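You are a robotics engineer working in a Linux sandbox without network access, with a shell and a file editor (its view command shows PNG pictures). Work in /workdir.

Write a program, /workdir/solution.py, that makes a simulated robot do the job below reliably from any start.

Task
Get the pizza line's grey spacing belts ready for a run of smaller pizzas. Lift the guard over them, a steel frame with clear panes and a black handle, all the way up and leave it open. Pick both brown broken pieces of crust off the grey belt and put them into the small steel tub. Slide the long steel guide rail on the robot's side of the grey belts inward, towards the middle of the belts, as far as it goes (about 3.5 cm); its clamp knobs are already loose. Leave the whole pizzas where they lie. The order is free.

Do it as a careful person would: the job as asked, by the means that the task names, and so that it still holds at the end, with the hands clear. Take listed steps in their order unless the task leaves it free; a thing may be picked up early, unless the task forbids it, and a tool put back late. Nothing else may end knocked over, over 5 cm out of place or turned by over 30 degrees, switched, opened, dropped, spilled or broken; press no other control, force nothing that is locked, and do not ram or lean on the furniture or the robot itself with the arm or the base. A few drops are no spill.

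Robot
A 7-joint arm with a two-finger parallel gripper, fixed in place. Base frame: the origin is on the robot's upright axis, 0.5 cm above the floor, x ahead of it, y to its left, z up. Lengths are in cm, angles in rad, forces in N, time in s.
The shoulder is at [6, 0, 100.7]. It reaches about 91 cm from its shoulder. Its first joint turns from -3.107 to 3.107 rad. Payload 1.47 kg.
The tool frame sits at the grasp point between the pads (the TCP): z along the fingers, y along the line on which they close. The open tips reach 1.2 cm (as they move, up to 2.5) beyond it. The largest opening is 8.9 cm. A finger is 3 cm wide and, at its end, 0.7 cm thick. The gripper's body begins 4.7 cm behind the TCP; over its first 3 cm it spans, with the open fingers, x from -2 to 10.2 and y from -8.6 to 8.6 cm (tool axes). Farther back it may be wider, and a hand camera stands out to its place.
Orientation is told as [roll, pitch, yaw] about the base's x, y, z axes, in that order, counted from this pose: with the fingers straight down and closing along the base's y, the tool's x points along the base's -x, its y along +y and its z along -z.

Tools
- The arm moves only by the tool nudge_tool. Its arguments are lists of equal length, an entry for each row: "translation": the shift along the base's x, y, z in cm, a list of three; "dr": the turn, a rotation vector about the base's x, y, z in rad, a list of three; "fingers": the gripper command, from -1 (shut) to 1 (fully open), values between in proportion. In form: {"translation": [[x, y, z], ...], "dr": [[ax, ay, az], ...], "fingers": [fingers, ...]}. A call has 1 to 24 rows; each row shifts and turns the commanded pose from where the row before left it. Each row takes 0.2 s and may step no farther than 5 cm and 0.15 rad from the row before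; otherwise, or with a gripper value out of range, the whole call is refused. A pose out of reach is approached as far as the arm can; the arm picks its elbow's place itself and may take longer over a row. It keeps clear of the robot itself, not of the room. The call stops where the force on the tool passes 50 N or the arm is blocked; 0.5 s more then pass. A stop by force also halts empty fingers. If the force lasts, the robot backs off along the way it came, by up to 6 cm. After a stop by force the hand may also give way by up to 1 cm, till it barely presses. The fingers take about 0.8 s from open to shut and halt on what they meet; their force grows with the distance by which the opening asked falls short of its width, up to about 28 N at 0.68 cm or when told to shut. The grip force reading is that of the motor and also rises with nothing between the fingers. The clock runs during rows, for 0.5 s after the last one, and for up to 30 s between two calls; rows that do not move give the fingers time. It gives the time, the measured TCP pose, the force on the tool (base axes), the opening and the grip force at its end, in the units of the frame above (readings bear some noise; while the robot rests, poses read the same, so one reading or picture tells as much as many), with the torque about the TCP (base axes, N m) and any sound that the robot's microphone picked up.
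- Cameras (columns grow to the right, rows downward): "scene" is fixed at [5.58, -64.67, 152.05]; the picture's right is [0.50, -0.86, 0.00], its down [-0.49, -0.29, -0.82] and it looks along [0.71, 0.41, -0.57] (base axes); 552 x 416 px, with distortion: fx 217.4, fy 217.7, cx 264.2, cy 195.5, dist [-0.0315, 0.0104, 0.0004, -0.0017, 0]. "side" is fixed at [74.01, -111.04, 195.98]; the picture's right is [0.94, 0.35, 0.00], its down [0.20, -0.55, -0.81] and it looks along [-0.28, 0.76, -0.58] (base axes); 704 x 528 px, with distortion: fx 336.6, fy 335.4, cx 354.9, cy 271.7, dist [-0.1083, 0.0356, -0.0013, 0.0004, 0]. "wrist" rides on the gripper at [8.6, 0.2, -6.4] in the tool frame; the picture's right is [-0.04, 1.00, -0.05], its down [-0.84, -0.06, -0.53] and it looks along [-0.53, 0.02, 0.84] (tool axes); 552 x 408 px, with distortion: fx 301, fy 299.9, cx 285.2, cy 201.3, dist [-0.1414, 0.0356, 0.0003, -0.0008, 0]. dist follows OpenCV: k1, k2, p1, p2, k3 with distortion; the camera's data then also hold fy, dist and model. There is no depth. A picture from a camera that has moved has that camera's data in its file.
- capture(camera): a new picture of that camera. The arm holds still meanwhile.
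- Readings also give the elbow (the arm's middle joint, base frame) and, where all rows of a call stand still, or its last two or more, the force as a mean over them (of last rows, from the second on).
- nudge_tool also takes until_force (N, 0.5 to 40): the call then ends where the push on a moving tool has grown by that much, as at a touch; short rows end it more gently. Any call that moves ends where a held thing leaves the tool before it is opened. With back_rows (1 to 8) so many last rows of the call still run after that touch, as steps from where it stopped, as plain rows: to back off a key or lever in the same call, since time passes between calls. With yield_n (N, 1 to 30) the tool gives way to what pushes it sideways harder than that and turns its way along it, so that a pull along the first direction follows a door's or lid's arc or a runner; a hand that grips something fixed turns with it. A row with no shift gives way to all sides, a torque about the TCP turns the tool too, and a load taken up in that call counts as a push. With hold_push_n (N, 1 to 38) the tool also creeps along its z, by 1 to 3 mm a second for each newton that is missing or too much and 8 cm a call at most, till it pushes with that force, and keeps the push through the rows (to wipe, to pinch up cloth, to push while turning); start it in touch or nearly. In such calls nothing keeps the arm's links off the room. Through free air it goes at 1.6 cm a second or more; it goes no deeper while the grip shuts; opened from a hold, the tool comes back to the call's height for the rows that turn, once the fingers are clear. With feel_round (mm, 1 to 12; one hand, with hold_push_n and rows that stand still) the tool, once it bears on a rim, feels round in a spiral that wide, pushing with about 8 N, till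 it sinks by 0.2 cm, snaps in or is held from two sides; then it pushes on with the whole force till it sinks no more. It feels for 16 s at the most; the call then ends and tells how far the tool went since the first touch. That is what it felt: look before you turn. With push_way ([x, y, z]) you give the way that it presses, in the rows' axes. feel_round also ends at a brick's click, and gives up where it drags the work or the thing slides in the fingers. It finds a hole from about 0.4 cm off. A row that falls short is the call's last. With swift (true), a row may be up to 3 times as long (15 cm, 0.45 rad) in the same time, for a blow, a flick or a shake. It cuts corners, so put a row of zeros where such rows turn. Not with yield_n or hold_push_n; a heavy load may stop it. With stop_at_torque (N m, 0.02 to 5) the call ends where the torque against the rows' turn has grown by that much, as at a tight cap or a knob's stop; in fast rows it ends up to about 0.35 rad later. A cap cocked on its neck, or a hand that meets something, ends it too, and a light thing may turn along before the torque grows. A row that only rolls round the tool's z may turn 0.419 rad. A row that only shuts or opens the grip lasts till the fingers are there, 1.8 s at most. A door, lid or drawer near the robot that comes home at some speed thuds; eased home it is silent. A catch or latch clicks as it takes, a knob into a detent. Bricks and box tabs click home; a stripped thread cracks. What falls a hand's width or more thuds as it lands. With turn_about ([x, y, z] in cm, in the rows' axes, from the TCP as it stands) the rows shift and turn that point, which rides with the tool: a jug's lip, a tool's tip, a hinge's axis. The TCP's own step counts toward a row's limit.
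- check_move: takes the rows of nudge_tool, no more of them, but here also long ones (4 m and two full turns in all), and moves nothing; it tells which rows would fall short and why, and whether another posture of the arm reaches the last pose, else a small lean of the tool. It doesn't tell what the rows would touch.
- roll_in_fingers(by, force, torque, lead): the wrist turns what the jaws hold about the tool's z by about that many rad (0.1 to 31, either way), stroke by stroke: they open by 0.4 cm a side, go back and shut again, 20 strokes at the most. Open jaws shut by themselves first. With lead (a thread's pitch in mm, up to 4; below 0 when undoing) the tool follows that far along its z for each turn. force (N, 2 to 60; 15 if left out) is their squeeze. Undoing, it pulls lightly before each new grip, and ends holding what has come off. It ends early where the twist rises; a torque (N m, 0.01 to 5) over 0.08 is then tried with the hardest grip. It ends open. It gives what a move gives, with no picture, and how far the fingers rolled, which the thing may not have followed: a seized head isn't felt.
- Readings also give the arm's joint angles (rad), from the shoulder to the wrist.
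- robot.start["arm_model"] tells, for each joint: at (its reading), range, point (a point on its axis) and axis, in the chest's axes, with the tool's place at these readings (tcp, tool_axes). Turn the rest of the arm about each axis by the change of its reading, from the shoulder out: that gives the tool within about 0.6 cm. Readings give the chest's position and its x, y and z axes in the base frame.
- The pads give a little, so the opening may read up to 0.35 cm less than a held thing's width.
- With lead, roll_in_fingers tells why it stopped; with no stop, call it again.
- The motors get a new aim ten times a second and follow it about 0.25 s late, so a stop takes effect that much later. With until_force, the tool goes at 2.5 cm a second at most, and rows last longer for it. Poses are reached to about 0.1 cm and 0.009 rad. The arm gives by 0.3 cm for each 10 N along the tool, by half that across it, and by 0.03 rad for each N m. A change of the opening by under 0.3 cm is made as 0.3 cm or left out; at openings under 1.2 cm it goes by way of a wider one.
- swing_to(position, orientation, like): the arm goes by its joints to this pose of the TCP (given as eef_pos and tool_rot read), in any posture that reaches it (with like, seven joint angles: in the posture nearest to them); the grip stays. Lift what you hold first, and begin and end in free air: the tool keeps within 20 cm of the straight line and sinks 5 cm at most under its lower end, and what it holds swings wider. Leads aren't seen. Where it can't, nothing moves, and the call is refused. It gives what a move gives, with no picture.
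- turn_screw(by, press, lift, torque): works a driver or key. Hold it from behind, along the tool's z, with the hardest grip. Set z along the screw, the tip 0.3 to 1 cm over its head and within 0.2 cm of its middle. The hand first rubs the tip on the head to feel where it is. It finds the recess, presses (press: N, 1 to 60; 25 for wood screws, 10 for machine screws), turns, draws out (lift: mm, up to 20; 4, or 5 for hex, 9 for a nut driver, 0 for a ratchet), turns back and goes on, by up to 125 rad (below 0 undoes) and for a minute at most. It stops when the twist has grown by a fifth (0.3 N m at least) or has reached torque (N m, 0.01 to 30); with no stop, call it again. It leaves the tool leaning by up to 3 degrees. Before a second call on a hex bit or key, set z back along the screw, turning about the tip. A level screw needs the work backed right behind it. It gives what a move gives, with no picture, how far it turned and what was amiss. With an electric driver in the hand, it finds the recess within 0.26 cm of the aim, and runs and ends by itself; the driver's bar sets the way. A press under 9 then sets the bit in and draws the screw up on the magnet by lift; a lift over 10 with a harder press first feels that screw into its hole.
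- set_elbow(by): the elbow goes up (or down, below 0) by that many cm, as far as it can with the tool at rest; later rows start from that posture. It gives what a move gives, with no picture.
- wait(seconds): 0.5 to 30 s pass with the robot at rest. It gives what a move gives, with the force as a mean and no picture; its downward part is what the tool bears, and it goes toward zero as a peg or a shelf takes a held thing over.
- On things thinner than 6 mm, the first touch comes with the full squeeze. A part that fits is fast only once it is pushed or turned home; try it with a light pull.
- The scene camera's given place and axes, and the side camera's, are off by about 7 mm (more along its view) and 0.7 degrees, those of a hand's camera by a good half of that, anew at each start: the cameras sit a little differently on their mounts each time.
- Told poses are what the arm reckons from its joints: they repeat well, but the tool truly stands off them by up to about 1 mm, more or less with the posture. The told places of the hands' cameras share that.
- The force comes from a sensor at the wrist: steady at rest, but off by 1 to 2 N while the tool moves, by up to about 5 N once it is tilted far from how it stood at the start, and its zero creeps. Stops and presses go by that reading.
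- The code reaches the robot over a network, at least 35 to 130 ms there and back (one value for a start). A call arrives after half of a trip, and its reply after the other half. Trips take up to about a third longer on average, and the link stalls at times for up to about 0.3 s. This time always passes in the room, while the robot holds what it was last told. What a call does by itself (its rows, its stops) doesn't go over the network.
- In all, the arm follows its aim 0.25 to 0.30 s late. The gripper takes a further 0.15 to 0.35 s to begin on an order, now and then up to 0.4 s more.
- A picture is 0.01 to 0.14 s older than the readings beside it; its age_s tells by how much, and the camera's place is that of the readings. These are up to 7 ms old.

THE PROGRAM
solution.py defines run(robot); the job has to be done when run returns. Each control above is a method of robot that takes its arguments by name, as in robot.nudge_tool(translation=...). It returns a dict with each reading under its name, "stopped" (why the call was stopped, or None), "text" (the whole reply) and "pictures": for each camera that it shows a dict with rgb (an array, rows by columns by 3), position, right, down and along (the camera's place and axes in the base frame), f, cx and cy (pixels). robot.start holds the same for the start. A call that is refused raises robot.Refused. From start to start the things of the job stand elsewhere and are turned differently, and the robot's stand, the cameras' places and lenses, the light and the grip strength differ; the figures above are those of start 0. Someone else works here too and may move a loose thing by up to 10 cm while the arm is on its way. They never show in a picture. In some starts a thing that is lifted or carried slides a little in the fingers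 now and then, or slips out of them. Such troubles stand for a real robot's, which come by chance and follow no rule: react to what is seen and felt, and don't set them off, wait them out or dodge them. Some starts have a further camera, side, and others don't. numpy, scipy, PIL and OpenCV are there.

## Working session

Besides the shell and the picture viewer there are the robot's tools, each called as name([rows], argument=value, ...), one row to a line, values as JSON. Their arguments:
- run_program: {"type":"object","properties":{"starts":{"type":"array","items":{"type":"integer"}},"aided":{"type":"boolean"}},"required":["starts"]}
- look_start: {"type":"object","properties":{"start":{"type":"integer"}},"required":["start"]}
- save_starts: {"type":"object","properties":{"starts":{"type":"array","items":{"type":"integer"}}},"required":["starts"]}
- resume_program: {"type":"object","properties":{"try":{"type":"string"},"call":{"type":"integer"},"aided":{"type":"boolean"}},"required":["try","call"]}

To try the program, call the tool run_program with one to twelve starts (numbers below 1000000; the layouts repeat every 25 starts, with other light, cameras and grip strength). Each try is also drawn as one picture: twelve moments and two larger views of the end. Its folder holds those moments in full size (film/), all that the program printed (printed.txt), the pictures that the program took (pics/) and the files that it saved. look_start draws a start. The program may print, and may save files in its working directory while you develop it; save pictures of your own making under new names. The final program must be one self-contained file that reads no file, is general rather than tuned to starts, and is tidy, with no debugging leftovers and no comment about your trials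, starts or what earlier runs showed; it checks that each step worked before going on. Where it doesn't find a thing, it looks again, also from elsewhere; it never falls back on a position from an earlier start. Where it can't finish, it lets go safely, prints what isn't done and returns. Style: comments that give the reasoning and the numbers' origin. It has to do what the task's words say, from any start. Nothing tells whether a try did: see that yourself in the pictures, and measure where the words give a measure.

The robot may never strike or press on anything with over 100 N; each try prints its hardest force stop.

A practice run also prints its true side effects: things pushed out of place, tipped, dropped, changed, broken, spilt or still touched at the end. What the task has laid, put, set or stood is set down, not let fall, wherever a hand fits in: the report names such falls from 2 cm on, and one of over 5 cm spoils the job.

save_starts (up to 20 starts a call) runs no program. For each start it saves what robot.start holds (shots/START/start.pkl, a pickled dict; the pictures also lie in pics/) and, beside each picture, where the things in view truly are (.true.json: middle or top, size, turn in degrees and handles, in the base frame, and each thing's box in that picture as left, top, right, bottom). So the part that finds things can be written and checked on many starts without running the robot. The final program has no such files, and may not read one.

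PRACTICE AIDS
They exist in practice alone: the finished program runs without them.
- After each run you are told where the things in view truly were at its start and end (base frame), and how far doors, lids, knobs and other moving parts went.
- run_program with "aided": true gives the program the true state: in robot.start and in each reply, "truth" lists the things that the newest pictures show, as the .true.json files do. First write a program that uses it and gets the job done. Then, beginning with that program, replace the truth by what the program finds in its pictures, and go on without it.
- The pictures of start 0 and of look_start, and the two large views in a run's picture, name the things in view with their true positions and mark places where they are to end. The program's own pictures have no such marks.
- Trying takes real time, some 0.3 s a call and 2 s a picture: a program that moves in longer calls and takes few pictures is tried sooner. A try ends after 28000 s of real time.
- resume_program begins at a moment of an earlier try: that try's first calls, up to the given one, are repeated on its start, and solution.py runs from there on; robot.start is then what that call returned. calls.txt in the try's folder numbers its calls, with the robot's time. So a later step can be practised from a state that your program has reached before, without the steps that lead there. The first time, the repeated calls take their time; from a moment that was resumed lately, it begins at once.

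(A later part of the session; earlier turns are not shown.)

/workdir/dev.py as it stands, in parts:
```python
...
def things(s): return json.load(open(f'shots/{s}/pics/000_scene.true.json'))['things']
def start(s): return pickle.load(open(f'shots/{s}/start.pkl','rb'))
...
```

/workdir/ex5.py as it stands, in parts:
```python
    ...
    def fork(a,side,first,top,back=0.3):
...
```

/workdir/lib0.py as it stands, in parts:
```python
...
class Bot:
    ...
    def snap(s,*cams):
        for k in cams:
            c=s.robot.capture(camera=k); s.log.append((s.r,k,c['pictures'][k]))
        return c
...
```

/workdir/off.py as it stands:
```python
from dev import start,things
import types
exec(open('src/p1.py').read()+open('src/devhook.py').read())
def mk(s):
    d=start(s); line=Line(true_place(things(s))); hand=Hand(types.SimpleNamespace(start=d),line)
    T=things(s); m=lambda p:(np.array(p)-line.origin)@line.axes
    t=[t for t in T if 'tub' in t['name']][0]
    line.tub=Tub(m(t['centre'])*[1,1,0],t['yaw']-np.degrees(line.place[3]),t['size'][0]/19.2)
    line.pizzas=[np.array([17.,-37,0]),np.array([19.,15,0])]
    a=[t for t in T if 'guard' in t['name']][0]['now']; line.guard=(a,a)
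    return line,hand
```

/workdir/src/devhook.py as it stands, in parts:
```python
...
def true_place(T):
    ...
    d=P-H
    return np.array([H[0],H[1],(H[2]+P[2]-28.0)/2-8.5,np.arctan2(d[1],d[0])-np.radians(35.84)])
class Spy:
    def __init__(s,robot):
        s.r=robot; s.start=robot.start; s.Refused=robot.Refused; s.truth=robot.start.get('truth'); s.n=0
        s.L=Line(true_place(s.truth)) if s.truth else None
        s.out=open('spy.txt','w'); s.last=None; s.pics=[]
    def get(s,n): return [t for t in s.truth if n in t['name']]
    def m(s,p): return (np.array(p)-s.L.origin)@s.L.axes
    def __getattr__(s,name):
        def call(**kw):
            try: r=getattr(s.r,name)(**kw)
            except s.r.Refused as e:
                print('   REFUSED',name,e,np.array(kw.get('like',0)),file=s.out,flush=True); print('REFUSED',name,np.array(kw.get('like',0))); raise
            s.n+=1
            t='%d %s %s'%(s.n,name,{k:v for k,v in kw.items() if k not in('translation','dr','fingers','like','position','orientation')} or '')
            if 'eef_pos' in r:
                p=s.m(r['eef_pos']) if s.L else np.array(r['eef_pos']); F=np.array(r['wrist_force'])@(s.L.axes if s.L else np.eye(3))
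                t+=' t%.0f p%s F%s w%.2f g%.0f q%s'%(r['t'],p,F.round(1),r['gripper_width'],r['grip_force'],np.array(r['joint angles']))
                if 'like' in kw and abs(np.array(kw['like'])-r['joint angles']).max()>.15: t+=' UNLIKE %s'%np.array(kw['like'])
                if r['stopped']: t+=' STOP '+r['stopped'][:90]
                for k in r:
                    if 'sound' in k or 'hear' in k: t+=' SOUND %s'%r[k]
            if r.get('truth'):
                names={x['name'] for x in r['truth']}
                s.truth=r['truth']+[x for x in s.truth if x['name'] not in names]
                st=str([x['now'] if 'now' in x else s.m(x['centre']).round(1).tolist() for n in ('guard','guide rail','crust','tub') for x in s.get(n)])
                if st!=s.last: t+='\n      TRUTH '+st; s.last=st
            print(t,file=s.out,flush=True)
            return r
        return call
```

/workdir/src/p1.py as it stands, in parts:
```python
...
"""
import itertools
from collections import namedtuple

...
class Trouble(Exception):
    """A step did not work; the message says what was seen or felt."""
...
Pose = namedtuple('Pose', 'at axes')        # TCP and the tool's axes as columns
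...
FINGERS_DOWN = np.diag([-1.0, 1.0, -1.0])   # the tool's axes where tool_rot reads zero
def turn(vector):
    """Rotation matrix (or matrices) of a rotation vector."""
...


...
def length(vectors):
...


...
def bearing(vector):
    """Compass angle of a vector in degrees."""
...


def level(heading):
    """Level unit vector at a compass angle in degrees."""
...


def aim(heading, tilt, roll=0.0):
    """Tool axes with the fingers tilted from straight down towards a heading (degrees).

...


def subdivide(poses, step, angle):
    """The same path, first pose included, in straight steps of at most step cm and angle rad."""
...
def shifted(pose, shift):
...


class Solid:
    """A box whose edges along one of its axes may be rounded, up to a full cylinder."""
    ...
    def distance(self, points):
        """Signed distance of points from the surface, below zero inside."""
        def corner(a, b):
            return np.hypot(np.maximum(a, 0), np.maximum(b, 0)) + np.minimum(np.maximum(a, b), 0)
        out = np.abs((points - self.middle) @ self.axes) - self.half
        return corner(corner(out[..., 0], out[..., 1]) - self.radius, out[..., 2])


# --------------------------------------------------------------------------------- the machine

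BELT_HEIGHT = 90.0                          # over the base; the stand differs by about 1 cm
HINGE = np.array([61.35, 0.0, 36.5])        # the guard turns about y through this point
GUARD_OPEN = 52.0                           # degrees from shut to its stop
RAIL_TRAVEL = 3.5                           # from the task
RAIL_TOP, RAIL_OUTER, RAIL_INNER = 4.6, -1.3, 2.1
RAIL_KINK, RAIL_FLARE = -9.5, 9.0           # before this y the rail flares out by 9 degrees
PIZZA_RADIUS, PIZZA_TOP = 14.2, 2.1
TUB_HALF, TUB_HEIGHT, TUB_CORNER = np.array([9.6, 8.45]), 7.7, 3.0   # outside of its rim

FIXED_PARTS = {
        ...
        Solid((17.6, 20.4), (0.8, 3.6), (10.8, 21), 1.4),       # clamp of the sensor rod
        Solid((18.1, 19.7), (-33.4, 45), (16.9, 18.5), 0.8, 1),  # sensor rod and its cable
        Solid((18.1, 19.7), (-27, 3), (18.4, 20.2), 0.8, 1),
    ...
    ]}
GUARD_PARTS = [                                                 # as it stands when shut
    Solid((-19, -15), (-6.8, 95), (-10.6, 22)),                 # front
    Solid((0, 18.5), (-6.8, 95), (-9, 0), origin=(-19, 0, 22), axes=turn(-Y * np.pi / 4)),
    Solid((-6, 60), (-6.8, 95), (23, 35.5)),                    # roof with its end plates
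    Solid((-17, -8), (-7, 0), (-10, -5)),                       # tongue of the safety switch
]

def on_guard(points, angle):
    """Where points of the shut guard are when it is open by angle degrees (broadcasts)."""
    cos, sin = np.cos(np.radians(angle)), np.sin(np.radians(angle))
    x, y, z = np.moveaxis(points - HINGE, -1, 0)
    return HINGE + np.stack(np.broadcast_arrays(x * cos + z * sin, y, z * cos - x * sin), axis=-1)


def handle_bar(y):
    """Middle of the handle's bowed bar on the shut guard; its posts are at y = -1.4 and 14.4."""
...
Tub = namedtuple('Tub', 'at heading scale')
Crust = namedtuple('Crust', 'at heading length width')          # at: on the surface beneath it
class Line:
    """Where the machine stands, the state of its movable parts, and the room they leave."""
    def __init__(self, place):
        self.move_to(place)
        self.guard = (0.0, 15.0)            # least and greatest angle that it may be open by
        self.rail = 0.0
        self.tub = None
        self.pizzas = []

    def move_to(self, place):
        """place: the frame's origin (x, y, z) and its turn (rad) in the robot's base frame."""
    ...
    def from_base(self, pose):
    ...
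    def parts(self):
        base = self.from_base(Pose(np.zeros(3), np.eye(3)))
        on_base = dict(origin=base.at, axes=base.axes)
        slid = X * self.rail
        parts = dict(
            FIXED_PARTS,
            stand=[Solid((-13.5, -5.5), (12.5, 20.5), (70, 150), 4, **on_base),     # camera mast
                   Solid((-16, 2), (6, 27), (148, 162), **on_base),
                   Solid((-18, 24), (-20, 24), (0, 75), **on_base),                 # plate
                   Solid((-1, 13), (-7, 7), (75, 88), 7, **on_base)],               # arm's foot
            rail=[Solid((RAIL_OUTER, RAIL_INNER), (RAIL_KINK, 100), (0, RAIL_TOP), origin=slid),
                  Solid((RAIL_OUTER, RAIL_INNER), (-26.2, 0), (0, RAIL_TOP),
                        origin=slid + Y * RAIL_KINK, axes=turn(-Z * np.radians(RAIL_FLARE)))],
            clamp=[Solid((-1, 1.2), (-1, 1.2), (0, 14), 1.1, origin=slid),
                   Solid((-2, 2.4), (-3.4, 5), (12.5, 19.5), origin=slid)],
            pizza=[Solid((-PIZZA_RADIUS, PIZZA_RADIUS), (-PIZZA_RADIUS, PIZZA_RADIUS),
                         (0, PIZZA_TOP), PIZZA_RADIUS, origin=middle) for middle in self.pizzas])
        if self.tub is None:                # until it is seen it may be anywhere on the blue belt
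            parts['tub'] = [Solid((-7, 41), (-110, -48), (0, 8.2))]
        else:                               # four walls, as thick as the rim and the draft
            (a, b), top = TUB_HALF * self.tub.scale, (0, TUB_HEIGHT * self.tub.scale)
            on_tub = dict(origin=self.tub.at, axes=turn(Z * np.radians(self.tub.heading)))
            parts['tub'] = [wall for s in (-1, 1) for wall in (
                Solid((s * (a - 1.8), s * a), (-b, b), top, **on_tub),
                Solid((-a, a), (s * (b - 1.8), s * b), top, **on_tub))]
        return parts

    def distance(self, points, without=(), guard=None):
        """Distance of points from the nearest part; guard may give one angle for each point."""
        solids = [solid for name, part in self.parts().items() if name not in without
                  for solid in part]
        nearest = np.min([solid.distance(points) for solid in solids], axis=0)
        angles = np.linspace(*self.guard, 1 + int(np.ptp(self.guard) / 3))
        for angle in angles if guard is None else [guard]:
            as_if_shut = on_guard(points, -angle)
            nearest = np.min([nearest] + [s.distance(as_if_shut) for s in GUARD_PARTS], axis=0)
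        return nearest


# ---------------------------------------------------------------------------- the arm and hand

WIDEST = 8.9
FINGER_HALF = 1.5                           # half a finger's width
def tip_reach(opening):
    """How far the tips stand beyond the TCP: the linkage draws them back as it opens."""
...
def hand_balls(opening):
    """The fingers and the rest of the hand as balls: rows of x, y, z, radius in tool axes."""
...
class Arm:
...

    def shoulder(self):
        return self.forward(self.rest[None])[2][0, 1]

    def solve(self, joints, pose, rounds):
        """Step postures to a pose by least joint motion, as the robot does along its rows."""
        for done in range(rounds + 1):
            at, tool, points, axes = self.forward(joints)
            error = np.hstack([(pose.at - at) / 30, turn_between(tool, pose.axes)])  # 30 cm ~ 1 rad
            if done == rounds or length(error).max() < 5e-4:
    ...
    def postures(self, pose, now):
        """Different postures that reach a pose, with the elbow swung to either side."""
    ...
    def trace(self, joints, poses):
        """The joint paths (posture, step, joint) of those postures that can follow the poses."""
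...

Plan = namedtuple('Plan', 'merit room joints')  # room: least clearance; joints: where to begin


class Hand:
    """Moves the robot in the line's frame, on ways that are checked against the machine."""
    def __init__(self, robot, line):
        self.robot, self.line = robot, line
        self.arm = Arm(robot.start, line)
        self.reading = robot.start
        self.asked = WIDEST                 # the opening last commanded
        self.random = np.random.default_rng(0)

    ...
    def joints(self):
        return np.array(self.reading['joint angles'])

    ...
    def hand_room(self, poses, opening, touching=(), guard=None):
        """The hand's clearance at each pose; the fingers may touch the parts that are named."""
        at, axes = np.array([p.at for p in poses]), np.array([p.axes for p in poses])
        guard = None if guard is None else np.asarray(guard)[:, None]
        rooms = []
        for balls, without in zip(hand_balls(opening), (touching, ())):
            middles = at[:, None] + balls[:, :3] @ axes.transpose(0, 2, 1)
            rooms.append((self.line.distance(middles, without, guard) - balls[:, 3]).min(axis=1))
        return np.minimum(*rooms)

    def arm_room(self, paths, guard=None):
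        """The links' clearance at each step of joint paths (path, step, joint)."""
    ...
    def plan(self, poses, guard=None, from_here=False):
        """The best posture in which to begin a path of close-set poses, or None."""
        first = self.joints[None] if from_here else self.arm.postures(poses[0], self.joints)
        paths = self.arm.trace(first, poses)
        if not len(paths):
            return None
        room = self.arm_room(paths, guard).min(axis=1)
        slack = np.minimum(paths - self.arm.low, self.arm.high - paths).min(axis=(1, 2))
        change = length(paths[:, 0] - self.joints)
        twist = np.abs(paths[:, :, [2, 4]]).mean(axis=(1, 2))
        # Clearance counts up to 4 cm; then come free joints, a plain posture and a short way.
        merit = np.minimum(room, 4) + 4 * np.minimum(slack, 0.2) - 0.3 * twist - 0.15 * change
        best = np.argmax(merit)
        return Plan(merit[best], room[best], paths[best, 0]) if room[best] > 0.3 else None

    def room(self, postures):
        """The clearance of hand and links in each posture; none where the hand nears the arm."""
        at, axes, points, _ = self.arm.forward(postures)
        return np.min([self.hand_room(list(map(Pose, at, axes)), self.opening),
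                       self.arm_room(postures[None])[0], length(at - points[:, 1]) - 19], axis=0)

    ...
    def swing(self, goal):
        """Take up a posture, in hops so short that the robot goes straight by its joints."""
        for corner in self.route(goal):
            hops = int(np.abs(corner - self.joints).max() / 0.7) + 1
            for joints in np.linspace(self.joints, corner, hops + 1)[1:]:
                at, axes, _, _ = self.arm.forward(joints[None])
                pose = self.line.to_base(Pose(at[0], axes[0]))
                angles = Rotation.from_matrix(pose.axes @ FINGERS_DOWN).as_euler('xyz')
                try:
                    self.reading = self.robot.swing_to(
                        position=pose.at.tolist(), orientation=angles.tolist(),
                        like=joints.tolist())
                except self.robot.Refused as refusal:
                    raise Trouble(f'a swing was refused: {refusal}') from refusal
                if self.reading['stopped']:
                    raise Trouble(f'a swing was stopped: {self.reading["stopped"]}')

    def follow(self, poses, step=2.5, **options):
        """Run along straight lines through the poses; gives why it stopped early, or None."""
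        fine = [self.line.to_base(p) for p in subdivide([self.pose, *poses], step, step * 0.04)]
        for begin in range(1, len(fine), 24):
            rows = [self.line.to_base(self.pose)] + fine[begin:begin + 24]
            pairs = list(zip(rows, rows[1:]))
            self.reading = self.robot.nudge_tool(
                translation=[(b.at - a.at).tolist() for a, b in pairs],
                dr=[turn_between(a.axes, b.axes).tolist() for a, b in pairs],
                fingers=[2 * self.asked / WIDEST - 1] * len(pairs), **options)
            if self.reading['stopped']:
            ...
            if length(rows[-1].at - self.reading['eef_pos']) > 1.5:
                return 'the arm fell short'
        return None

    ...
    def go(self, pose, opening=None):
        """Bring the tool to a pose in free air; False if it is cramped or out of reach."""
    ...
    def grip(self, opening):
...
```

View /workdir/runs/010_start12/film.png

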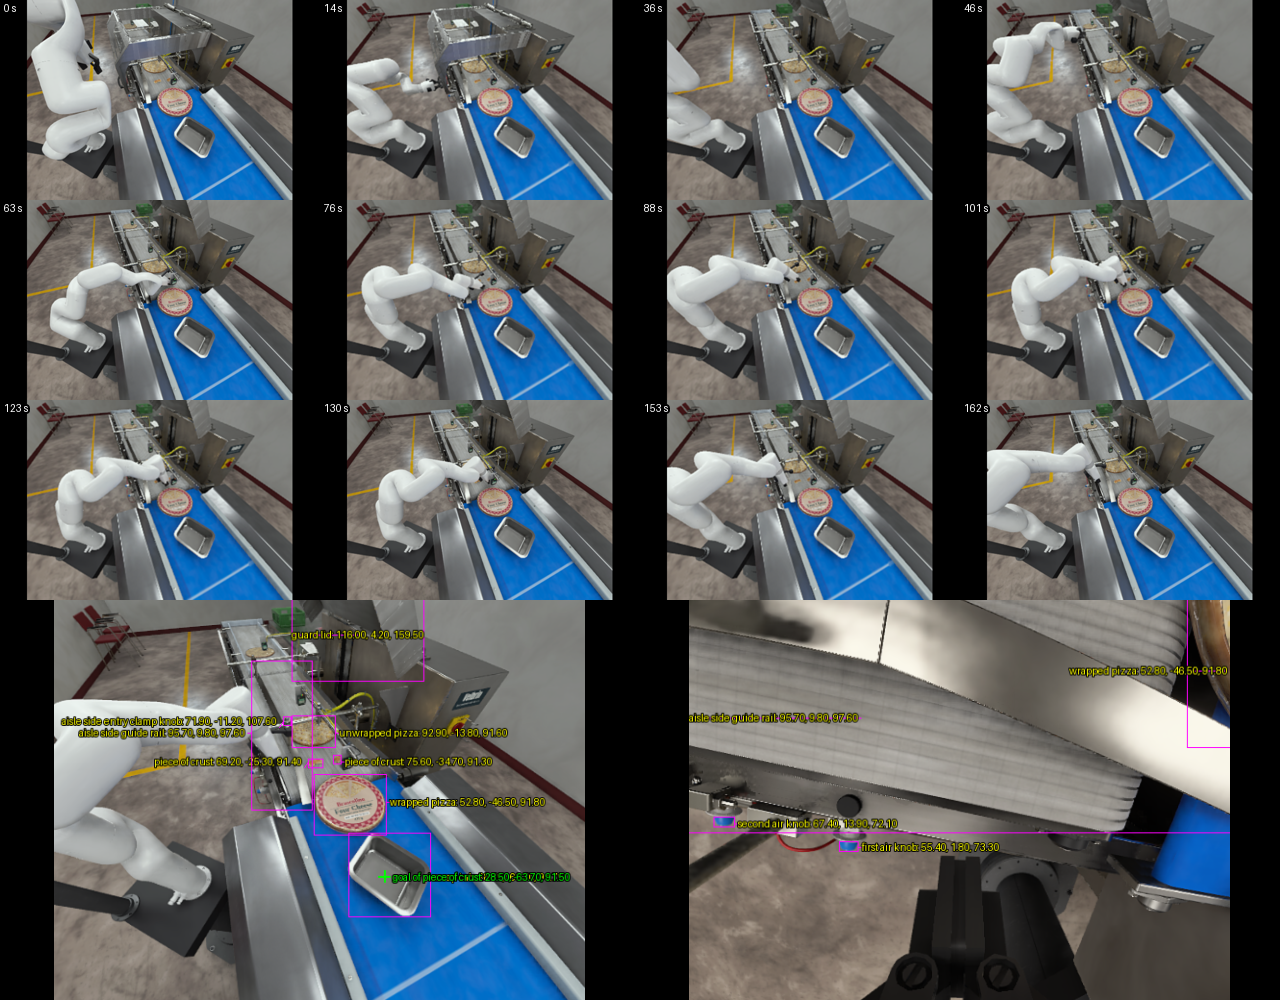

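```bash
cd /workdir && python3 - <<'E'
s=open('src/p1.py').read()
def rep(a,b,cnt=1):
    global s
    assert a in s,a
    s=s.replace(a,b,cnt)
rep("(16.9, 18.5), 0.8, 1),","(17.1, 18.7), 0.8, 1),")
a=s.index("GUARD_PARTS = ["); b=s.index("def on_guard")
s=s[:a]+'''GUARD_PARTS = {                                                 # as it stands when shut
    'guard': [
        Solid((-19, -15), (-6.8, 95), (-10.6, 22)),             # front
        Solid((0, 18.5), (-6.8, 95), (-9, 0), origin=(-19, 0, 22), axes=turn(-Y * np.pi / 4)),
        Solid((-6, 60), (-6.8, 95), (23, 35.5)),                # roof with its end plates
        Solid((-17, -8), (-7, 0), (-10, -5))],                  # tongue of the safety switch
    'handle': [Solid((-23.8, -19), (-2.7, 15.7), (-5.5, -3))]}


'''+s[b:]
a=s.index("    def distance(self, points, without"); b=s.index("# ---------------------------------------------------------------------------- the arm and hand")
s=s[:a]+'''    def distance(self, points, without=(), guard=None):
        """Distance of points from the nearest part; guard may give one angle for each point."""
        angles = np.linspace(*self.guard, 1 + int(np.ptp(self.guard) / 4))
        return np.min([nearest(self.parts(), without, points)]
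                      + [nearest(GUARD_PARTS, without, on_guard(points, -angle))
                         for angle in (angles if guard is None else [guard])], axis=0)


'''+s[b:]
rep('''        return corner(corner(out[..., 0], out[..., 1]) - self.radius, out[..., 2])
''','''        return corner(corner(out[..., 0], out[..., 1]) - self.radius, out[..., 2])


def nearest(parts, without, points, far=6.0):
    """Distance of points from named groups of solids; beyond far it does not matter."""
    middle = points.reshape(-1, 3).mean(axis=0)
    within = length(points - middle).max() + far
    distance = np.full(points.shape[:-1], far)
    for solid in (solid for name in parts if name not in without for solid in parts[name]):
        if solid.distance(middle) < within:
            distance = np.minimum(distance, solid.distance(points))
    return distance
''')
rep('''    def shoulder(self):
        return self.forward(self.rest[None])[2][0, 1]
''','''    def shoulder(self):
        return (self.points[1] - self.line.origin) @ self.line.axes

    def may_reach(self, pose):
        """A quick test by the wrist: 24.7 cm behind the TCP, 7.6 aside, 64.9 from the shoulder."""
        back = pose.axes.T @ (pose.at - self.shoulder()) - 24.7 * Z
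        return np.hypot(back[2], length(back[:2]) - 7.6) < 64.7
''')
rep("self.guard = (0.0, 15.0)            # least","self.guard = (0.0, GUARD_OPEN)      # least")
rep("        self.pizzas = []\n","        self.pizzas = []\n        self.crusts = []                    # those that the hand is not going for\n")
rep('''for middle in self.pizzas])
''','''for middle in self.pizzas],
            crust=[Solid((-c.length / 2, c.length / 2), (-c.width / 2, c.width / 2), (0, CRUST_TOP),
                         origin=c.at, axes=turn(Z * np.radians(c.heading))) for c in self.crusts])
''')
rep("PIZZA_RADIUS, PIZZA_TOP = 14.2, 2.1\n","PIZZA_RADIUS, PIZZA_TOP = 14.2, 2.1\nCRUST_TOP = 1.3\n")
rep("Plan = namedtuple('Plan', 'merit room joints')  # room: least clearance; joints: where to begin\n",
"Plan = namedtuple('Plan', 'room joints')        # the links' least clearance; where to begin\nWay = namedtuple('Way', 'cost poses opening')   # cost: its drawbacks, on the scale of 1 / clearance\n")
rep("Plan(merit[best], room[best]","Plan(room[best]")
rep("        self.random = np","        self.load = np.zeros((0, 4))        # what the fingers hold, as balls in tool axes\n        self.trail = []                     # poses passed since the last swing\n        self.random = np")
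rep('''        rooms = []
        for balls, without in zip(hand_balls(opening), (touching, ())):
''','''        fingers, body = hand_balls(opening)
        rooms = []
        for balls, without in ((np.vstack([fingers, self.load]), touching), (body, ())):
''')
rep('''    def room(self, postures):''','''    def choose(self, ways, touching=(), from_here=False):
        """The way with the least cost and risk that the arm can follow, and its plan."""
        queue = [(way.cost, k, None) for k, way in enumerate(ways)
                 if all(map(self.arm.may_reach, way.poses[1:]))]
        heapq.heapify(queue)
        tries = 60                          # of the arm's postures, which take the most time
        while queue and tries:              # a way is rated only while it could still be the best
            cost, k, known = heapq.heappop(queue)
            if isinstance(known, Plan):
                return ways[k], known
            if known is None:
                poses = subdivide(ways[k].poses, 1.0, 0.06)
                room = np.minimum(self.hand_room(poses, ways[k].opening, touching), 3)
                if room.min() > 0.1:
                    risk = 1 / room - 1 / 3
                    heapq.heappush(queue, (cost + risk.max() + risk.mean(), k, poses))
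            else:
                tries -= 1
                plan = self.plan(known, from_here=from_here)
                if plan:
                    heapq.heappush(queue, (cost + max(0, 2 / plan.room - 2 / 3), k, plan))
        planned = [entry for entry in queue if isinstance(entry[2], Plan)]
        return (ways[min(planned)[1]], min(planned)[2]) if planned else (None, None)

    def room(self, postures):''')
rep("import itertools\n","import heapq\nimport itertools\nimport warnings\n")
rep('''                angles = Rotation.from_matrix(pose.axes @ FINGERS_DOWN).as_euler('xyz')
''','''                with warnings.catch_warnings():     # at a gimbal lock any of the answers will do
                    warnings.simplefilter('ignore')
                    angles = Rotation.from_matrix(pose.axes @ FINGERS_DOWN).as_euler('xyz')
''')
rep('''                    raise Trouble(f'a swing was stopped: {self.reading["stopped"]}')
''','''                    raise Trouble(f'a swing was stopped: {self.reading["stopped"]}')
                self.trail = [self.pose]
''')
rep('''                return 'the arm fell short'
''','''                return 'the arm fell short'
''')
rep('''        return None

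    def move(''','''        self.trail += poses
        return None

    def move(''')
open('src/p1.py','w').write(s)
E
cat > src/p3.py <<'E'


# ------------------------------------------------------------------------------ ways of working

FINGER_GAP = 0.2        # between fingers and belt in a pinch: twice the arm's own accuracy
BAR_WIDTH = 1.65        # the handle's bar, as the gripper reads it


def nearest_heading(heading, wanted):
    """Of a line's two directions, the one nearer to a wanted heading."""
    return wanted + (heading - wanted + 90) % 180 - 90


def lowest_corner(axes, opening):
    """From the TCP to the middle between the lowest corners of the fingers."""
    return axes @ [-FINGER_HALF, 0, tip_reach(opening)]


def fork_pose(angle, slant, side, back=0.4):
    """Fingers above and below the handle's bar, with the camera downstream.

    slant: degrees that they point up against the guard; side: degrees that they point downstream.
    """
    axes = turn(Y * np.radians(angle - slant)) @ aim(side, 90, -90)
    return Pose(on_guard(handle_bar(4.0), angle) - axes[:, 2] * back, axes)


def lift_paths(first):
    """Guard angles and fork poses for lifting the guard, the highest and squarest first.

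    The handle ends 78 cm over the belts, where the arm cannot stand square to the guard, so the
    bar rolls in a loose fork. Its way must always cross the fingers, or it would slide out of them.
    """
    for top, slant, side in itertools.product((51, 50, 49, 48, 47, 45, 42), (-5, -20), (10, 25)):
        angles = np.linspace(first, top, 33)
        poses = [fork_pose(angle, np.interp(angle, [0, 14, top - 4], [slant, 20, 48]),
                           np.interp(angle, [20, top], [side, 30])) for angle in angles]
        approach = [shifted(poses[0], -poses[0].axes[:, 2] * back) for back in (8, 6, 4, 2)]
        yield np.r_[[first] * len(approach), angles], approach + poses


def poke_path(first):
    """Guard angles and poses of shut fingers that push the handle up from below, past the stop."""
    angles = np.r_[[first] * 3, np.linspace(first, GUARD_OPEN + 1.2, 12)]
    poses = []
    for angle, back in zip(angles, np.r_[6, 4, 2, np.zeros(12)]):
        axes = turn(Y * np.radians(angle - 82)) @ aim(25, 90)
        poses.append(Pose(on_guard(handle_bar(2.0), angle) - axes[:, 2] * (3.8 + back), axes))
    return angles, poses


def pick_ways(crust, shoulder):
    """Ways to a pinch on a crust: from above, down to the belt, then along it round the crust.

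    The last stretch is for crusts beyond the sensor rod, which the camera has to pass beneath.
    """
    ahead, ways = bearing(crust.at - shoulder), []
    for across, skew in itertools.product((0, 90), (0, -12, 12, -24, 24)):
        long, wide = (crust.width, crust.length) if across else (crust.length, crust.width)
        heading = nearest_heading(crust.heading + across, ahead) + skew
        opening = min(WIDEST, wide + 2.8 + 3 * abs(np.sin(np.radians(skew))))
        for tilt, short in itertools.product((0, 12, 22, 30, 38, 46, 54, 59, 63), (0, 0.6, 1.2)):
            axes = aim(heading, tilt)
            # Only a corner of each pad is as low as the crust; this is where that part is centred.
            patch = np.interp(tilt, [0, 12, 20, 40, 63], [1.5, 1.4, 0.8, 0.1, -0.5])
            pinch = Pose(crust.at - level(heading) * (patch + short) + Z * FINGER_GAP
                         - lowest_corner(axes, wide), axes)
            cost = 0.25 * wide + (skew / 28) ** 2 + 14 * (short / long) ** 2 + tilt / 200
            for slide in (0, 2, 3.5, 5, 6.5, 8, 10, 13, 16):
                low = shifted(pinch, -level(heading) * slide)
                above = shifted(low, Z * 5.5 - level(heading) * 1.5)
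                ways.append(Way(cost + slide / 60, [above, low, pinch], opening))
    return ways


def drop_ways(tub, load, opening, shoulder, taken):
    """Ways from over the tub's rim to its floor; taken: where crusts lie in it already."""
    ahead, ways = bearing(tub.at - shoulder), []
    for skew, tilt in itertools.product((0, -20, 20, -40, 40), (10, 18, 24, 30, 36, 44, 52)):
        axes = aim(ahead + skew, tilt)
        held = load[:, :3] @ axes.T
        middle = held.mean(axis=0)
        bottom = min((held[:, 2] - load[:, 3]).min(), lowest_corner(axes, opening)[2])
        for forward, aside, short in itertools.product(np.arange(-3, 5, 1.5), (0, -1.5, 1.5),
                                                       (0, 1.2, 2.4)):
            spot = tub.at + level(ahead + skew) * forward + level(ahead + skew + 90) * aside
            low = Pose(spot - middle * [1, 1, 0] + Z * (short - bottom), axes)
            fall = low.at[2] + middle[2] - CRUST_TOP / 2
            crowded = sum(max(0, 1 - length((spot - other)[:2]) / 5) for other in taken)
            cost = 0.2 * fall ** 2 + 0.5 * short + crowded + abs(skew) / 300
            ways.append(Way(cost, [shifted(low, Z * (TUB_HEIGHT + 2.5 - short)), low], opening))
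    return ways


def carry_ways(first, last, opening):
    """Ways along the belts, low and well inside their edges, past the laser eye's near side."""
    ways = [Way(0.3, [first, shifted(first, Z * max(0, last.at[2] - first.at[2])), last], opening)]
    heading = bearing(last.axes[:, 2])
    for x, z, tilt in itertools.product((11, 8, 5, 2), (8, 11, 14), (30, 42, 54)):
        past = Pose(np.array([x, -33.0, z]), aim(heading / 2, tilt))
        before = shifted(past, Y * max(0, first.at[1] + 28))
        risen = Pose(np.array([x, max(-46, last.at[1] + 19), max(z, last.at[2])]), past.axes)
        poses = [first, before, past, risen, last] if first.at[1] > -33 else [first, risen, last]
        ways.append(Way((11 - x) / 40 + z / 40, poses, opening))
    return ways


def rail_ways(slid):
    """Ways of shut fingers down beside the rail's outer edge and on to its stop."""
    ways = []
    for y, heading, tilt in itertools.product((-13, -16, -20), (0, 15, 30), (15, 5, 25, 35)):
        edge = RAIL_OUTER + (y - RAIL_KINK) * np.tan(np.radians(RAIL_FLARE))
        touch = Pose(np.array([edge - FINGER_HALF - 0.15, y, RAIL_TOP]), aim(heading, tilt))
        beside = shifted(touch, X * (slid - 2.5))
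        poses = [shifted(beside, Z * 6), beside, shifted(touch, X * RAIL_TRAVEL)]
        ways.append(Way(-y / 100 + heading / 200 + abs(tilt - 15) / 100, poses, 0.0))
    return ways


# -------------------------------------------------------------------------------------- the job

class Job:
    def __init__(self, robot):
        self.robot = robot
        self.line = Line([0, 0, BELT_HEIGHT, 0])
        self.hand = Hand(robot, self.line)
        view, tool = View(robot.start['pictures']['wrist'], self.line), self.hand.pose
        self.lens = tool.axes.T @ (view.pose.at - tool.at)      # the hand camera, in tool axes
        self.sight = tool.axes.T @ view.pose.axes[:, 2]
        self.laid = []                      # where crusts were let go, from the tub's middle

    # ---- looking

    def picture(self, label):
        LABEL[0] = label
        picture = self.robot.capture(camera='wrist')['pictures']['wrist']
        return View(picture, self.line, self.hand)

    def views(self, point, stances, label):
        """Pictures of a point, from each stance (heading, tilt, roll, distance) that has room."""
        for heading, tilt, roll, distance in stances:
            axes = aim(heading, tilt, roll)
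            if self.hand.go(Pose(point - axes @ (self.lens + self.sight * distance), axes)):
                yield self.picture(label)

    def views_from_above(self, point, distance, label):
        ahead = bearing(point - self.hand.arm.shoulder())
        stances = [(ahead + skew, tilt, 0, distance + farther) for farther in (0, 6)
                   for skew, tilt in ((0, 55), (20, 65), (-20, 45), (0, 75))]
        return itertools.islice(self.views(np.array(point, float), stances, label), 3)

    def find_line(self):
        """Place the line roughly by the fixed cameras, then finely by the hand's camera."""
        self.line.move_to(rough_place(self.robot.start['pictures']))
        self.hand.grip(0)
        for view in itertools.islice(self.views_from_above((15, -40, 0), 48, 'survey'), 2):
            self.line.tub = find_tub(view)
            self.line.pizzas = find_pizzas(view)

    # ---- the guard

    def see_guard(self, likely):
        """The guard's angle, by its handle; it is looked for first where it is likely to be."""
        self.line.guard = (0.0, GUARD_OPEN)
        for angle in sorted((5, 20, 35, 50), key=lambda angle: abs(angle - likely)):
            tilt = np.interp(angle, [5, 50], [70, 115])
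            stances = [(heading, tilt + more, -90, distance) for distance in (28, 34)
                       for more in (0, -15, 15) for heading in (55, 70, 40)]
            views = self.views(on_guard(handle_bar(6.5), angle), stances, 'guard')
            for view in itertools.islice(views, 2):
                seen = find_guard(view)
                if seen is not None:
                    self.line.guard = (seen, seen)
                    return seen
        raise Trouble("the guard's handle is not to be seen")

    def open_guard(self):
        angle = self.see_guard(self.line.guard[0])
        for _ in range(3):
            if angle > GUARD_OPEN - 1:      # a degree is 1.6 cm at the handle, well measurable
                return
            (self.lift_guard if angle < 40 else self.push_guard_home)(angle)
            angle = self.see_guard(GUARD_OPEN)
        raise Trouble(f'the guard stays at {angle:.0f} of {GUARD_OPEN:.0f} degrees')

    def lift_guard(self, angle):
        hand = self.hand
        for angles, poses in lift_paths(angle):
            plan = hand.arm.may_reach(poses[-1]) and hand.plan(poses, angles)
            if plan and plan.room > 1.5:
                break
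        else:
            raise Trouble("the guard's handle is out of reach")
        hand.swing(plan.joints)
        hand.grip(5.0)
        hand.move(poses[:5], until_force=6)
        hand.grip(0)
        if abs(hand.opening - BAR_WIDTH) > 0.6:
            raise Trouble(f'the fingers shut to {hand.opening:.1f} cm where the handle should be')
        hand.grip(hand.opening + 0.9)
        hand.move(poses[5:8], until_force=38)
        hand.move(poses[8:-4], step=2.0)
        hand.follow(poses[-4:], until_force=25)     # the guard's stop may come first
        hand.move([shifted(hand.pose, -hand.pose.axes[:, 2] * 10)])

    def push_guard_home(self, angle):
        hand = self.hand
        angles, poses = poke_path(angle)
        plan = hand.plan(poses, np.minimum(angles, GUARD_OPEN))
        if not plan:
            raise Trouble("the guard's stop is out of reach")
        hand.grip(0)
        hand.swing(plan.joints)
        hand.follow(poses, step=0.4, until_force=20)
        hand.move([shifted(hand.pose, -hand.pose.axes[:, 2] * 10)])

    # ---- the crusts

    def see_crusts(self):
        for view in self.views_from_above((17, -14, 0), 30, 'crusts'):
            return find_crusts(view)

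    def clear_crusts(self):
        for _ in range(8):
            crusts = self.see_crusts()
            if not crusts:
                break
            crusts.sort(key=lambda crust: crust.at[0])
            self.line.crusts = crusts[1:]
            try:
                self.pick(crusts[0])
                self.put_in_tub()
            except Trouble as trouble:
                print('retry:', trouble)
                self.back_out()
                next(self.views_from_above((12, -38, 0), 36, 'lost'), None)
        next(self.views_from_above(self.line.tub.at, 34, 'tubcheck'), None)

    def pick(self, crust):
        hand = self.hand
        under = 'pizza' if crust.at[2] > 1 else 'belts'
        way, plan = hand.choose(pick_ways(crust, hand.arm.shoulder()), (under,))
        if way is None:
            raise Trouble('a crust lies where the fingers cannot get at it')
        hand.swing(plan.joints)
        hand.grip(way.opening)
        # A last look from close by: it is the most exact one, and the crust may have been moved.
        shifts = [seen.at - crust.at for seen in find_crusts(self.picture('close'))]
        shift = min(shifts, key=length, default=None)
        if shift is None or length(shift) > 1.5:
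            raise Trouble('the crust is no longer where it was seen')
        above, low, pinch = (shifted(pose, shift) for pose in way.poses)
        hand.move([above, shifted(low, Z * 1.3)], until_force=3)
        if not hand.follow([shifted(low, -Z * 1.5)], step=0.12, until_force=1.5):
            raise Trouble('nothing is felt where the belt should be')
        felt = (hand.pose.at + lowest_corner(hand.pose.axes, hand.opening) - crust.at) * Z
        print('felt', felt, 'way', way.cost, pinch.at - low.at, np.degrees(np.arccos(-pinch.axes[2, 2])), plan)
        above, low, pinch = (shifted(pose, felt) for pose in (above, low, pinch))
        hand.move([low])
        hand.move([pinch], step=0.4, until_force=5)
        hand.grip(0)
        if hand.opening < 1.0:
            raise Trouble('the fingers shut on nothing')
        ends = crust.at + shift + felt + Z * CRUST_TOP / 2 + np.outer(
            np.linspace(-0.5, 0.5, 5), level(crust.heading) * (crust.length - CRUST_TOP))
        hand.load = np.c_[(ends - pinch.at) @ pinch.axes, np.full(5, CRUST_TOP / 2)]
        hand.move([shifted(pinch, Z * 0.25), shifted(low, Z * 0.25), above], step=0.6, until_force=10)

    def put_in_tub(self):
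        hand, line = self.hand, self.line
        opening = min(WIDEST, hand.opening + 1.2)
        for _ in range(4):
            taken = [line.tub.at + spot for spot in self.laid]
            drop, _ = hand.choose(drop_ways(line.tub, hand.load, opening, hand.arm.shoulder(), taken),
                                  ('belts',))
            if drop is None:
                raise Trouble('the tub is out of reach')
            over, low = drop.poses
            carry, plan = hand.choose(carry_ways(hand.pose, over, hand.opening), from_here=True)
            if carry is None:
                raise Trouble('no clear way to the tub')
            print('drop', drop.cost, low.at - line.tub.at, np.degrees(np.arccos(-low.axes[2, 2])), carry.cost, plan.room)
            hand.move(carry.poses[1:], step=2.0)
            self.check_hold()
            before, line.tub = line.tub, find_tub(self.picture('overtub'))
            if length(line.tub.at - before.at) < 0.8:
                break
        hand.follow([shifted(low, Z * 1.5)], until_force=3) or hand.follow(
            [shifted(low, -Z * 0.8)], step=0.15, until_force=1.5)
        print('let go', hand.pose.at - low.at, hand.opening)
        self.laid.append(hand.pose.at + hand.pose.axes @ hand.load[:, :3].mean(axis=0) - line.tub.at)
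        hand.grip(opening)
        hand.load = hand.load[:0]
        hand.move([over], step=1.2)

    def check_hold(self):
        if self.hand.opening < 0.6:
            raise Trouble('the crust slipped out of the fingers')

    # ---- the rail

    def slide_rail(self):
        hand, line = self.hand, self.line
        way, plan = hand.choose(rail_ways(line.rail), ('rail',))
        if way is None:
            raise Trouble('the rail is out of reach')
        above, beside, home = way.poses
        hand.grip(0)
        hand.swing(plan.joints)
        hand.move([beside], until_force=4)
        beyond = shifted(home, X * 1.5)
        if not hand.follow([beyond], step=0.2, until_force=2):
            raise Trouble('nothing is felt where the rail should be')
        met = hand.pose.at[0]
        for force in (16, 28, 40):
            stopped = hand.follow([beyond], step=0.15, until_force=force)
            travel = hand.pose.at[0] - met
            print('rail', force, travel, hand.pose.at[0] - home.at[0], hand.force, stopped)
            if travel > RAIL_TRAVEL - 0.3:
                break
        line.rail = RAIL_TRAVEL
        hand.move([shifted(hand.pose, -X * 2.5), above])

    def back_out(self):
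        """Go back the way the hand came until it has room again."""
        hand = self.hand
        hand.load = hand.load[:0]
        hand.grip(max(hand.opening + 1, 3))
        for pose in hand.trail[::-1]:
            if hand.hand_room([hand.pose], hand.opening)[0] > 2:
                break
            hand.follow([pose], until_force=15)


def run(robot):
    job = Job(robot)
    job.find_line()
    for step in (job.open_guard, job.clear_crusts, job.slide_rail):
        try:
            step()
        except Trouble as trouble:
            print('NOT DONE', step.__name__, trouble)
            job.back_out()
    next(job.views_from_above((15, -30, 0), 48, 'end'), None)
E
cat > src/stub.py <<'E'


class View:
    def __init__(self, picture, line, hand=None):
        axes=np.array([picture['right'],picture['down'],picture['along']]).T
        self.pose=line.from_base(Pose(np.array(picture['position']),axes))
def rough_place(p): return SPY[0].L.place
def find_tub(v):
    S=SPY[0];t=S.get('tub')[0]
    return Tub(S.m(t['centre'])*[1,1,0],t['yaw']-np.degrees(S.L.place[3]),t['size'][0]/19.2)
def find_pizzas(v): return [np.array([17.,-37,0]),np.array([19.,15,0])]
def find_guard(v): return SPY[0].get('guard')[0]['now']
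def find_crusts(v):
    S=SPY[0]; tub=find_tub(v)
    return [c for c in true_crusts(S.truth,S.L) if length((c.at-tub.at)[:2])>9]
E
python3 - <<'E'
s=open('/workdir/src/devhook.py').read()
s=s.replace("class Spy:","""def true_crusts(T,L):
    out=[]
    for t in T:
        if 'crust' in t['name']:
            c=(np.array(t['centre'])-L.origin)@L.axes
            if 'corners' in t:
                K=(np.array(t['corners'])-L.origin)@L.axes
                (_,_),(a,b),h=cv2.minAreaRect(K[:,:2].astype('f4'))
                if a<b: a,b,h=b,a,h+90
            else: a,b,h=5,3,0
            out.append(Crust(np.array([c[0],c[1],PIZZA_TOP if c[2]>1.9 else 0]),(h+90)%180-90,a,b))
    return out
SPY=[None]; LABEL=['']
class Spy:""")
s=s.replace("            print(t,file=s.out,flush=True)\n","""            if name=='capture':
                t+=' '+LABEL[0]+' cpu%.0f'%time.process_time()
                P=dict(r['pictures'][kw['camera']]); P['rgb']=cv2.imencode('.png',P['rgb'])[1]
                s.pics.append(dict(label=LABEL[0],camera=kw['camera'],n=s.n,picture=P,truth=s.truth,seen=r.get('truth'),place=s.L.place if s.L else None,reading=s.reading,used=JOB[0].line.place.copy()))
                pickle.dump(s.pics,open('views.pkl','wb'))
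            elif 'eef_pos' in r: s.reading={k:v for k,v in r.items() if k not in('pictures','truth','text')}
            print(t,file=s.out,flush=True)
""")
s=s.replace("s.pics=[]","s.pics=[]; s.reading={k:v for k,v in s.start.items() if k not in('pictures','truth','text')}")
s=s.replace(" and abs(np.array(kw['like'])-r['joint angles']).max()>.15"," and abs(np.array(kw['like'])-r['joint angles']).max()>.25")
s+='''
JOB=[None]
if 'Job' in globals():
    _run=run; _init=Job.__init__
    def _i(self,robot): JOB[0]=self; _init(self,robot)
    Job.__init__=_i
    def run(robot):
        SPY[0]=Spy(robot); _run(SPY[0]); print('cpu',round(time.process_time()))
'''
open('/workdir/src/devhook.py','w').write(s)
o=open('/workdir/off.py').read()
o=o.replace("open('src/p1.py').read()+open('src/devhook.py').read()","''.join(open('src/%s.py'%n).read() for n in ('p1','stub','p3','devhook'))")
open('/workdir/off.py','w').write(o)
E
cat > t9.py <<'E'
from off import *
import sys
for s in map(int,sys.argv[1:]):
    line,hand=mk(s); t=time.time()
    a=line.guard[0]
    for angles,poses in lift_paths(a):
        plan=hand.arm.may_reach(poses[-1]) and hand.plan(poses,angles)
        if plan and plan.room>1.5: break
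    else: print('NO LIFT')
    print(s,'lift',a,angles[-1],poses[0].axes[:,2],plan.room.round(1),hand.hand_room(poses,2.55,('handle',),angles).min().round(2),'t%.1f'%(time.time()-t))
    line.guard=(52,52)
    C=sorted(true_crusts(things(0),Line(true_place(things(0)))),key=lambda c:c.at[0]); laid=[]
    for i,c in enumerate(C):
        line.crusts=C[i+1:]; t=time.time(); hand.load=hand.load[:0]
        way,plan=hand.choose(pick_ways(c,hand.arm.shoulder()),('belts',))
        if way is None: print('  NO PICK');continue
        ab,low,p=way.poses
        print('  pick tilt %.0f head %.0f slide %.1f'%(np.degrees(np.arccos(-p.axes[2,2])),bearing(p.axes[:,0]),length(p.at-low.at)),p.at+lowest_corner(p.axes,2.7)-c.at,hand.hand_room(subdivide(way.poses,1,.1),way.opening,('belts',)).round(1),plan.room.round(1),plan.joints,'t%.1f'%(time.time()-t))
        ends=c.at+Z*.65+np.outer(np.linspace(-.5,.5,5),level(c.heading)*(c.length-1.3)); hand.load=np.c_[(ends-p.at)@p.axes,np.full(5,.65)]
        hand.reading=dict(hand.reading); hand.reading['joint angles']=plan.joints; t=time.time()
        drop,pl=hand.choose(drop_ways(line.tub,hand.load,c.width+1.2,hand.arm.shoulder(),laid),('belts',))
        if drop is None: print('  NO DROP');continue
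        ov,lo=drop.poses; mid=lo.at+lo.axes@hand.load[:,:3].mean(0); laid.append(mid)
        carry,pl=hand.choose(carry_ways(ab,ov,c.width),from_here=True)
        print('  drop tilt %.0f head %.0f'%(np.degrees(np.arccos(-lo.axes[2,2])),bearing(lo.axes[:,0])),mid-line.tub.at,hand.hand_room(subdivide(drop.poses,1,.1),drop.opening,('belts',)).min().round(1),
              'carry',carry and (carry.poses[2].at,hand.hand_room(subdivide(carry.poses,1,.1),3).min().round(1),pl.room.round(1)),'t%.1f'%(time.time()-t))
E
export OMP_NUM_THREADS=1; (python3 t9.py 0 8 19 > tmp/a.txt 2>&1 & python3 t9.py 12 18 5 > tmp/b.txt 2>&1; wait); cat tmp/a.txt tmp/b.txt
```

```text
NO LIFT
Traceback (most recent call last):
  File "/workdir/t9.py", line 10, in <module>
    print(s,'lift',a,angles[-1],poses[0].axes[:,2],plan.room.round(1),hand.hand_room(poses,2.55,('handle',),angles).min().round(2),'t%.1f'%(time.time()-t))
                                                   ^^^^^^^^^
AttributeError: 'NoneType' object has no attribute 'room'
NO LIFT
Traceback (most recent call last):
  File "/workdir/t9.py", line 10, in <module>
    print(s,'lift',a,angles[-1],poses[0].axes[:,2],plan.room.round(1),hand.hand_room(poses,2.55,('handle',),angles).min().round(2),'t%.1f'%(time.time()-t))
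                                                   ^^^^^^^^^
AttributeError: 'NoneType' object has no attribute 'room'
```

```bash
cd /workdir && cat > tmp/d.py <<'E'
import sys; sys.path.insert(0,'.')
from off import *
line,hand=mk(12)
for angles,poses in lift_paths(0):
    f=hand.arm.postures(poses[0],hand.joints); p=hand.arm.trace(f,poses)
    print(angles[-1],hand.arm.may_reach(poses[-1]),len(f),p.shape, hand.arm_room(p,angles).min(1).max() if len(p) else '')
E
python3 tmp/d.py
```

```text
51.0 False 46 (0, 36, 7) 
51.0 False 52 (0, 37, 7) 
51.0 False 43 (0, 36, 7) 
51.0 False 54 (0, 37, 7) 
50.0 False 46 (0, 37, 7) 
50.0 False 52 (0, 37, 7) 
50.0 False 43 (0, 37, 7) 
50.0 False 54 (0, 37, 7) 
49.0 True 46 (29, 37, 7) 0.0
49.0 True 52 (33, 37, 7) 0.0
49.0 True 43 (21, 37, 7) 0.0
49.0 True 54 (32, 37, 7) 0.0
48.0 True 46 (40, 37, 7) 0.0
48.0 True 52 (40, 37, 7) 0.0
48.0 True 43 (36, 37, 7) 0.0
48.0 True 54 (44, 37, 7) 0.0
47.0 True 46 (44, 37, 7) 0.0
47.0 True 52 (45, 37, 7) 0.0
47.0 True 43 (36, 37, 7) 0.0
47.0 True 54 (49, 37, 7) 0.0
45.0 True 46 (44, 37, 7) 0.0
45.0 True 52 (45, 37, 7) 0.0
45.0 True 43 (36, 37, 7) 0.0
45.0 True 54 (49, 37, 7) 0.0
42.0 True 46 (44, 37, 7) 0.0
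42.0 True 52 (45, 37, 7) 0.0
42.0 True 43 (36, 37, 7) 0.0
42.0 True 54 (49, 37, 7) 0.0
```

```bash
cd /workdir && sed -i 's/far=6.0/far=10.0/' src/p1.py; export OMP_NUM_THREADS=1; (python3 t9.py 0 8 19 > tmp/a.txt 2>&1 & python3 t9.py 12 18 5 > tmp/b.txt 2>&1; wait); cat tmp/a.txt tmp/b.txt
```

```text
0 lift 6.3 47.0 [ 0.98  0.17 -0.  ] 4.0 0.74 t0.1
  pick tilt 30 head 6 slide 2.0 [-0.45 -0.05  0.2 ] [2.3 2.5 3.  3.  3.  3.  2.9 2.8 2. ] 4.0 [-0.09  0.74 -0.29  1.16 -0.01  0.77  0.41] t0.2
  drop tilt 36 head -35 [ 2.45 -1.73  0.91] 0.8 carry (array([ 11., -33.,   8.]), np.float64(2.2), np.float64(4.0)) t1.5
  pick tilt 63 head 4 slide 5.0 [0.54 0.04 0.18] [3.6 2.9 2.3 1.9 1.9 2.1 1.4 1.4 1.4 1.4 1.  0.9] 2.7 [-0.28  0.82 -0.16  1.21 -1.31  0.23  1.56] t1.1
  drop tilt 36 head -35 [ 2.45 -1.73  1.35] 0.8 carry None t1.6
8 lift 8.7 48.0 [0.98 0.17 0.03] 4.0 0.74 t0.1
  pick tilt 30 head 6 slide 2.0 [-0.45 -0.05  0.2 ] [2.3 2.5 3.  3.  3.  3.  2.9 2.8 2. ] 4.0 [-0.3   0.63 -0.28  1.31  0.01  0.72  0.31] t0.3
  drop tilt 36 head -40 [ 2.3  -1.93  0.91] 0.7 carry (array([ 11., -33.,   8.]), np.float64(2.3), np.float64(4.0)) t1.6
  pick tilt 63 head 4 slide 3.5 [0.54 0.04 0.18] [2.5 2.2 2.  1.8 2.  2.3 1.4 1.4 1.3 1.  0.9] 3.5 [-0.73  0.8   0.19  1.22 -1.53  0.28  1.52] t1.2
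  drop tilt 36 head -40 [ 2.3  -1.93  1.35] 0.8 carry None t1.6
NO LIFT
Traceback (most recent call last):
  File "/workdir/t9.py", line 10, in <module>
    print(s,'lift',a,angles[-1],poses[0].axes[:,2],plan.room.round(1),hand.hand_room(poses,2.55,('handle',),angles).min().round(2),'t%.1f'%(time.time()-t))
                                                   ^^^^^^^^^
AttributeError: 'NoneType' object has no attribute 'room'
12 lift -0.0 49.0 [ 0.98  0.17 -0.09] 4.0 0.74 t0.1
  pick tilt 12 head 6 slide 3.5 [-1.39 -0.15  0.2 ] [2.2 2.3 2.1 2.2 2.5 3.  3.1 3.4 3.2 2.8 2.6] 4.0 [-0.26  0.39 -0.08  1.52 -0.06  1.04  0.42] t0.3
  drop tilt 10 head -3 [ 1.5  -0.08  0.74] 2.0 carry (array([ 11., -33.,   8.]), np.float64(2.1), np.float64(4.0)) t1.1
  pick tilt 63 head 16 slide 5.0 [0.52 0.15 0.18] [3.5 3.2 3.  2.8 2.9 2.3 1.4 1.4 1.4 1.2 0.9 0.9] 4.0 [ 0.38  0.82 -1.26  1.88 -0.9  -0.59  1.48] t1.9
  drop tilt 10 head -3 [-1.5   0.08  1.91] 1.4 carry (array([ 11., -33.,  11.]), np.float64(2.5), np.float64(4.0)) t1.6
18 lift 6.7 45.0 [0.91 0.42 0.  ] 1.8 0.71 t0.2
  pick tilt 30 head 6 slide 2.0 [-0.45 -0.05  0.2 ] [2.3 2.5 3.  3.  3.  3.  2.9 2.8 2. ] 4.0 [ 1.01  0.61 -0.4   1.41 -0.06  0.71  0.58] t0.3
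  drop tilt 18 head -34 [ 1.25 -0.83  1.17] 2.0 carry (array([ 11., -33.,   8.]), np.float64(2.4), np.float64(4.0)) t1.5
  pick tilt 63 head 16 slide 5.0 [0.52 0.15 0.18] [3.5 3.2 3.  2.8 2.9 2.3 1.4 1.4 1.4 1.2 0.9 0.9] 4.0 [ 1.11  0.82 -0.88  1.57 -0.88 -0.26  1.44] t1.3
  drop tilt 10 head -34 [-0.42  2.08  1.91] 1.3 carry (array([ 11., -33.,   8.]), np.float64(2.4), np.float64(4.0)) t1.5
5 lift 10.2 47.0 [0.98 0.17 0.05] 4.0 0.74 t0.1
  pick tilt 12 head 6 slide 3.5 [-1.39 -0.15  0.2 ] [2.2 2.3 2.1 2.2 2.5 3.  3.1 3.4 3.2 2.8 2.6] 4.0 [ 0.53  0.67 -0.1   1.11 -0.04  1.19  0.48] t0.2
  drop tilt 10 head -17 [ 1.43 -0.44  0.74] 1.6 carry (array([ 11., -33.,   8.]), np.float64(2.1), np.float64(4.0)) t1.2
  pick tilt 63 head 16 slide 5.0 [0.52 0.15 0.18] [3.5 3.2 3.  2.8 2.9 2.3 1.4 1.4 1.4 1.2 0.9 0.9] 4.0 [ 0.93  0.77 -0.91  1.64 -0.89 -0.3   1.41] t1.4
  drop tilt 10 head -17 [0.   0.   1.91] 1.7 carry (array([ 11., -33.,   8.]), np.float64(2.5), np.float64(4.0)) t1.5
```

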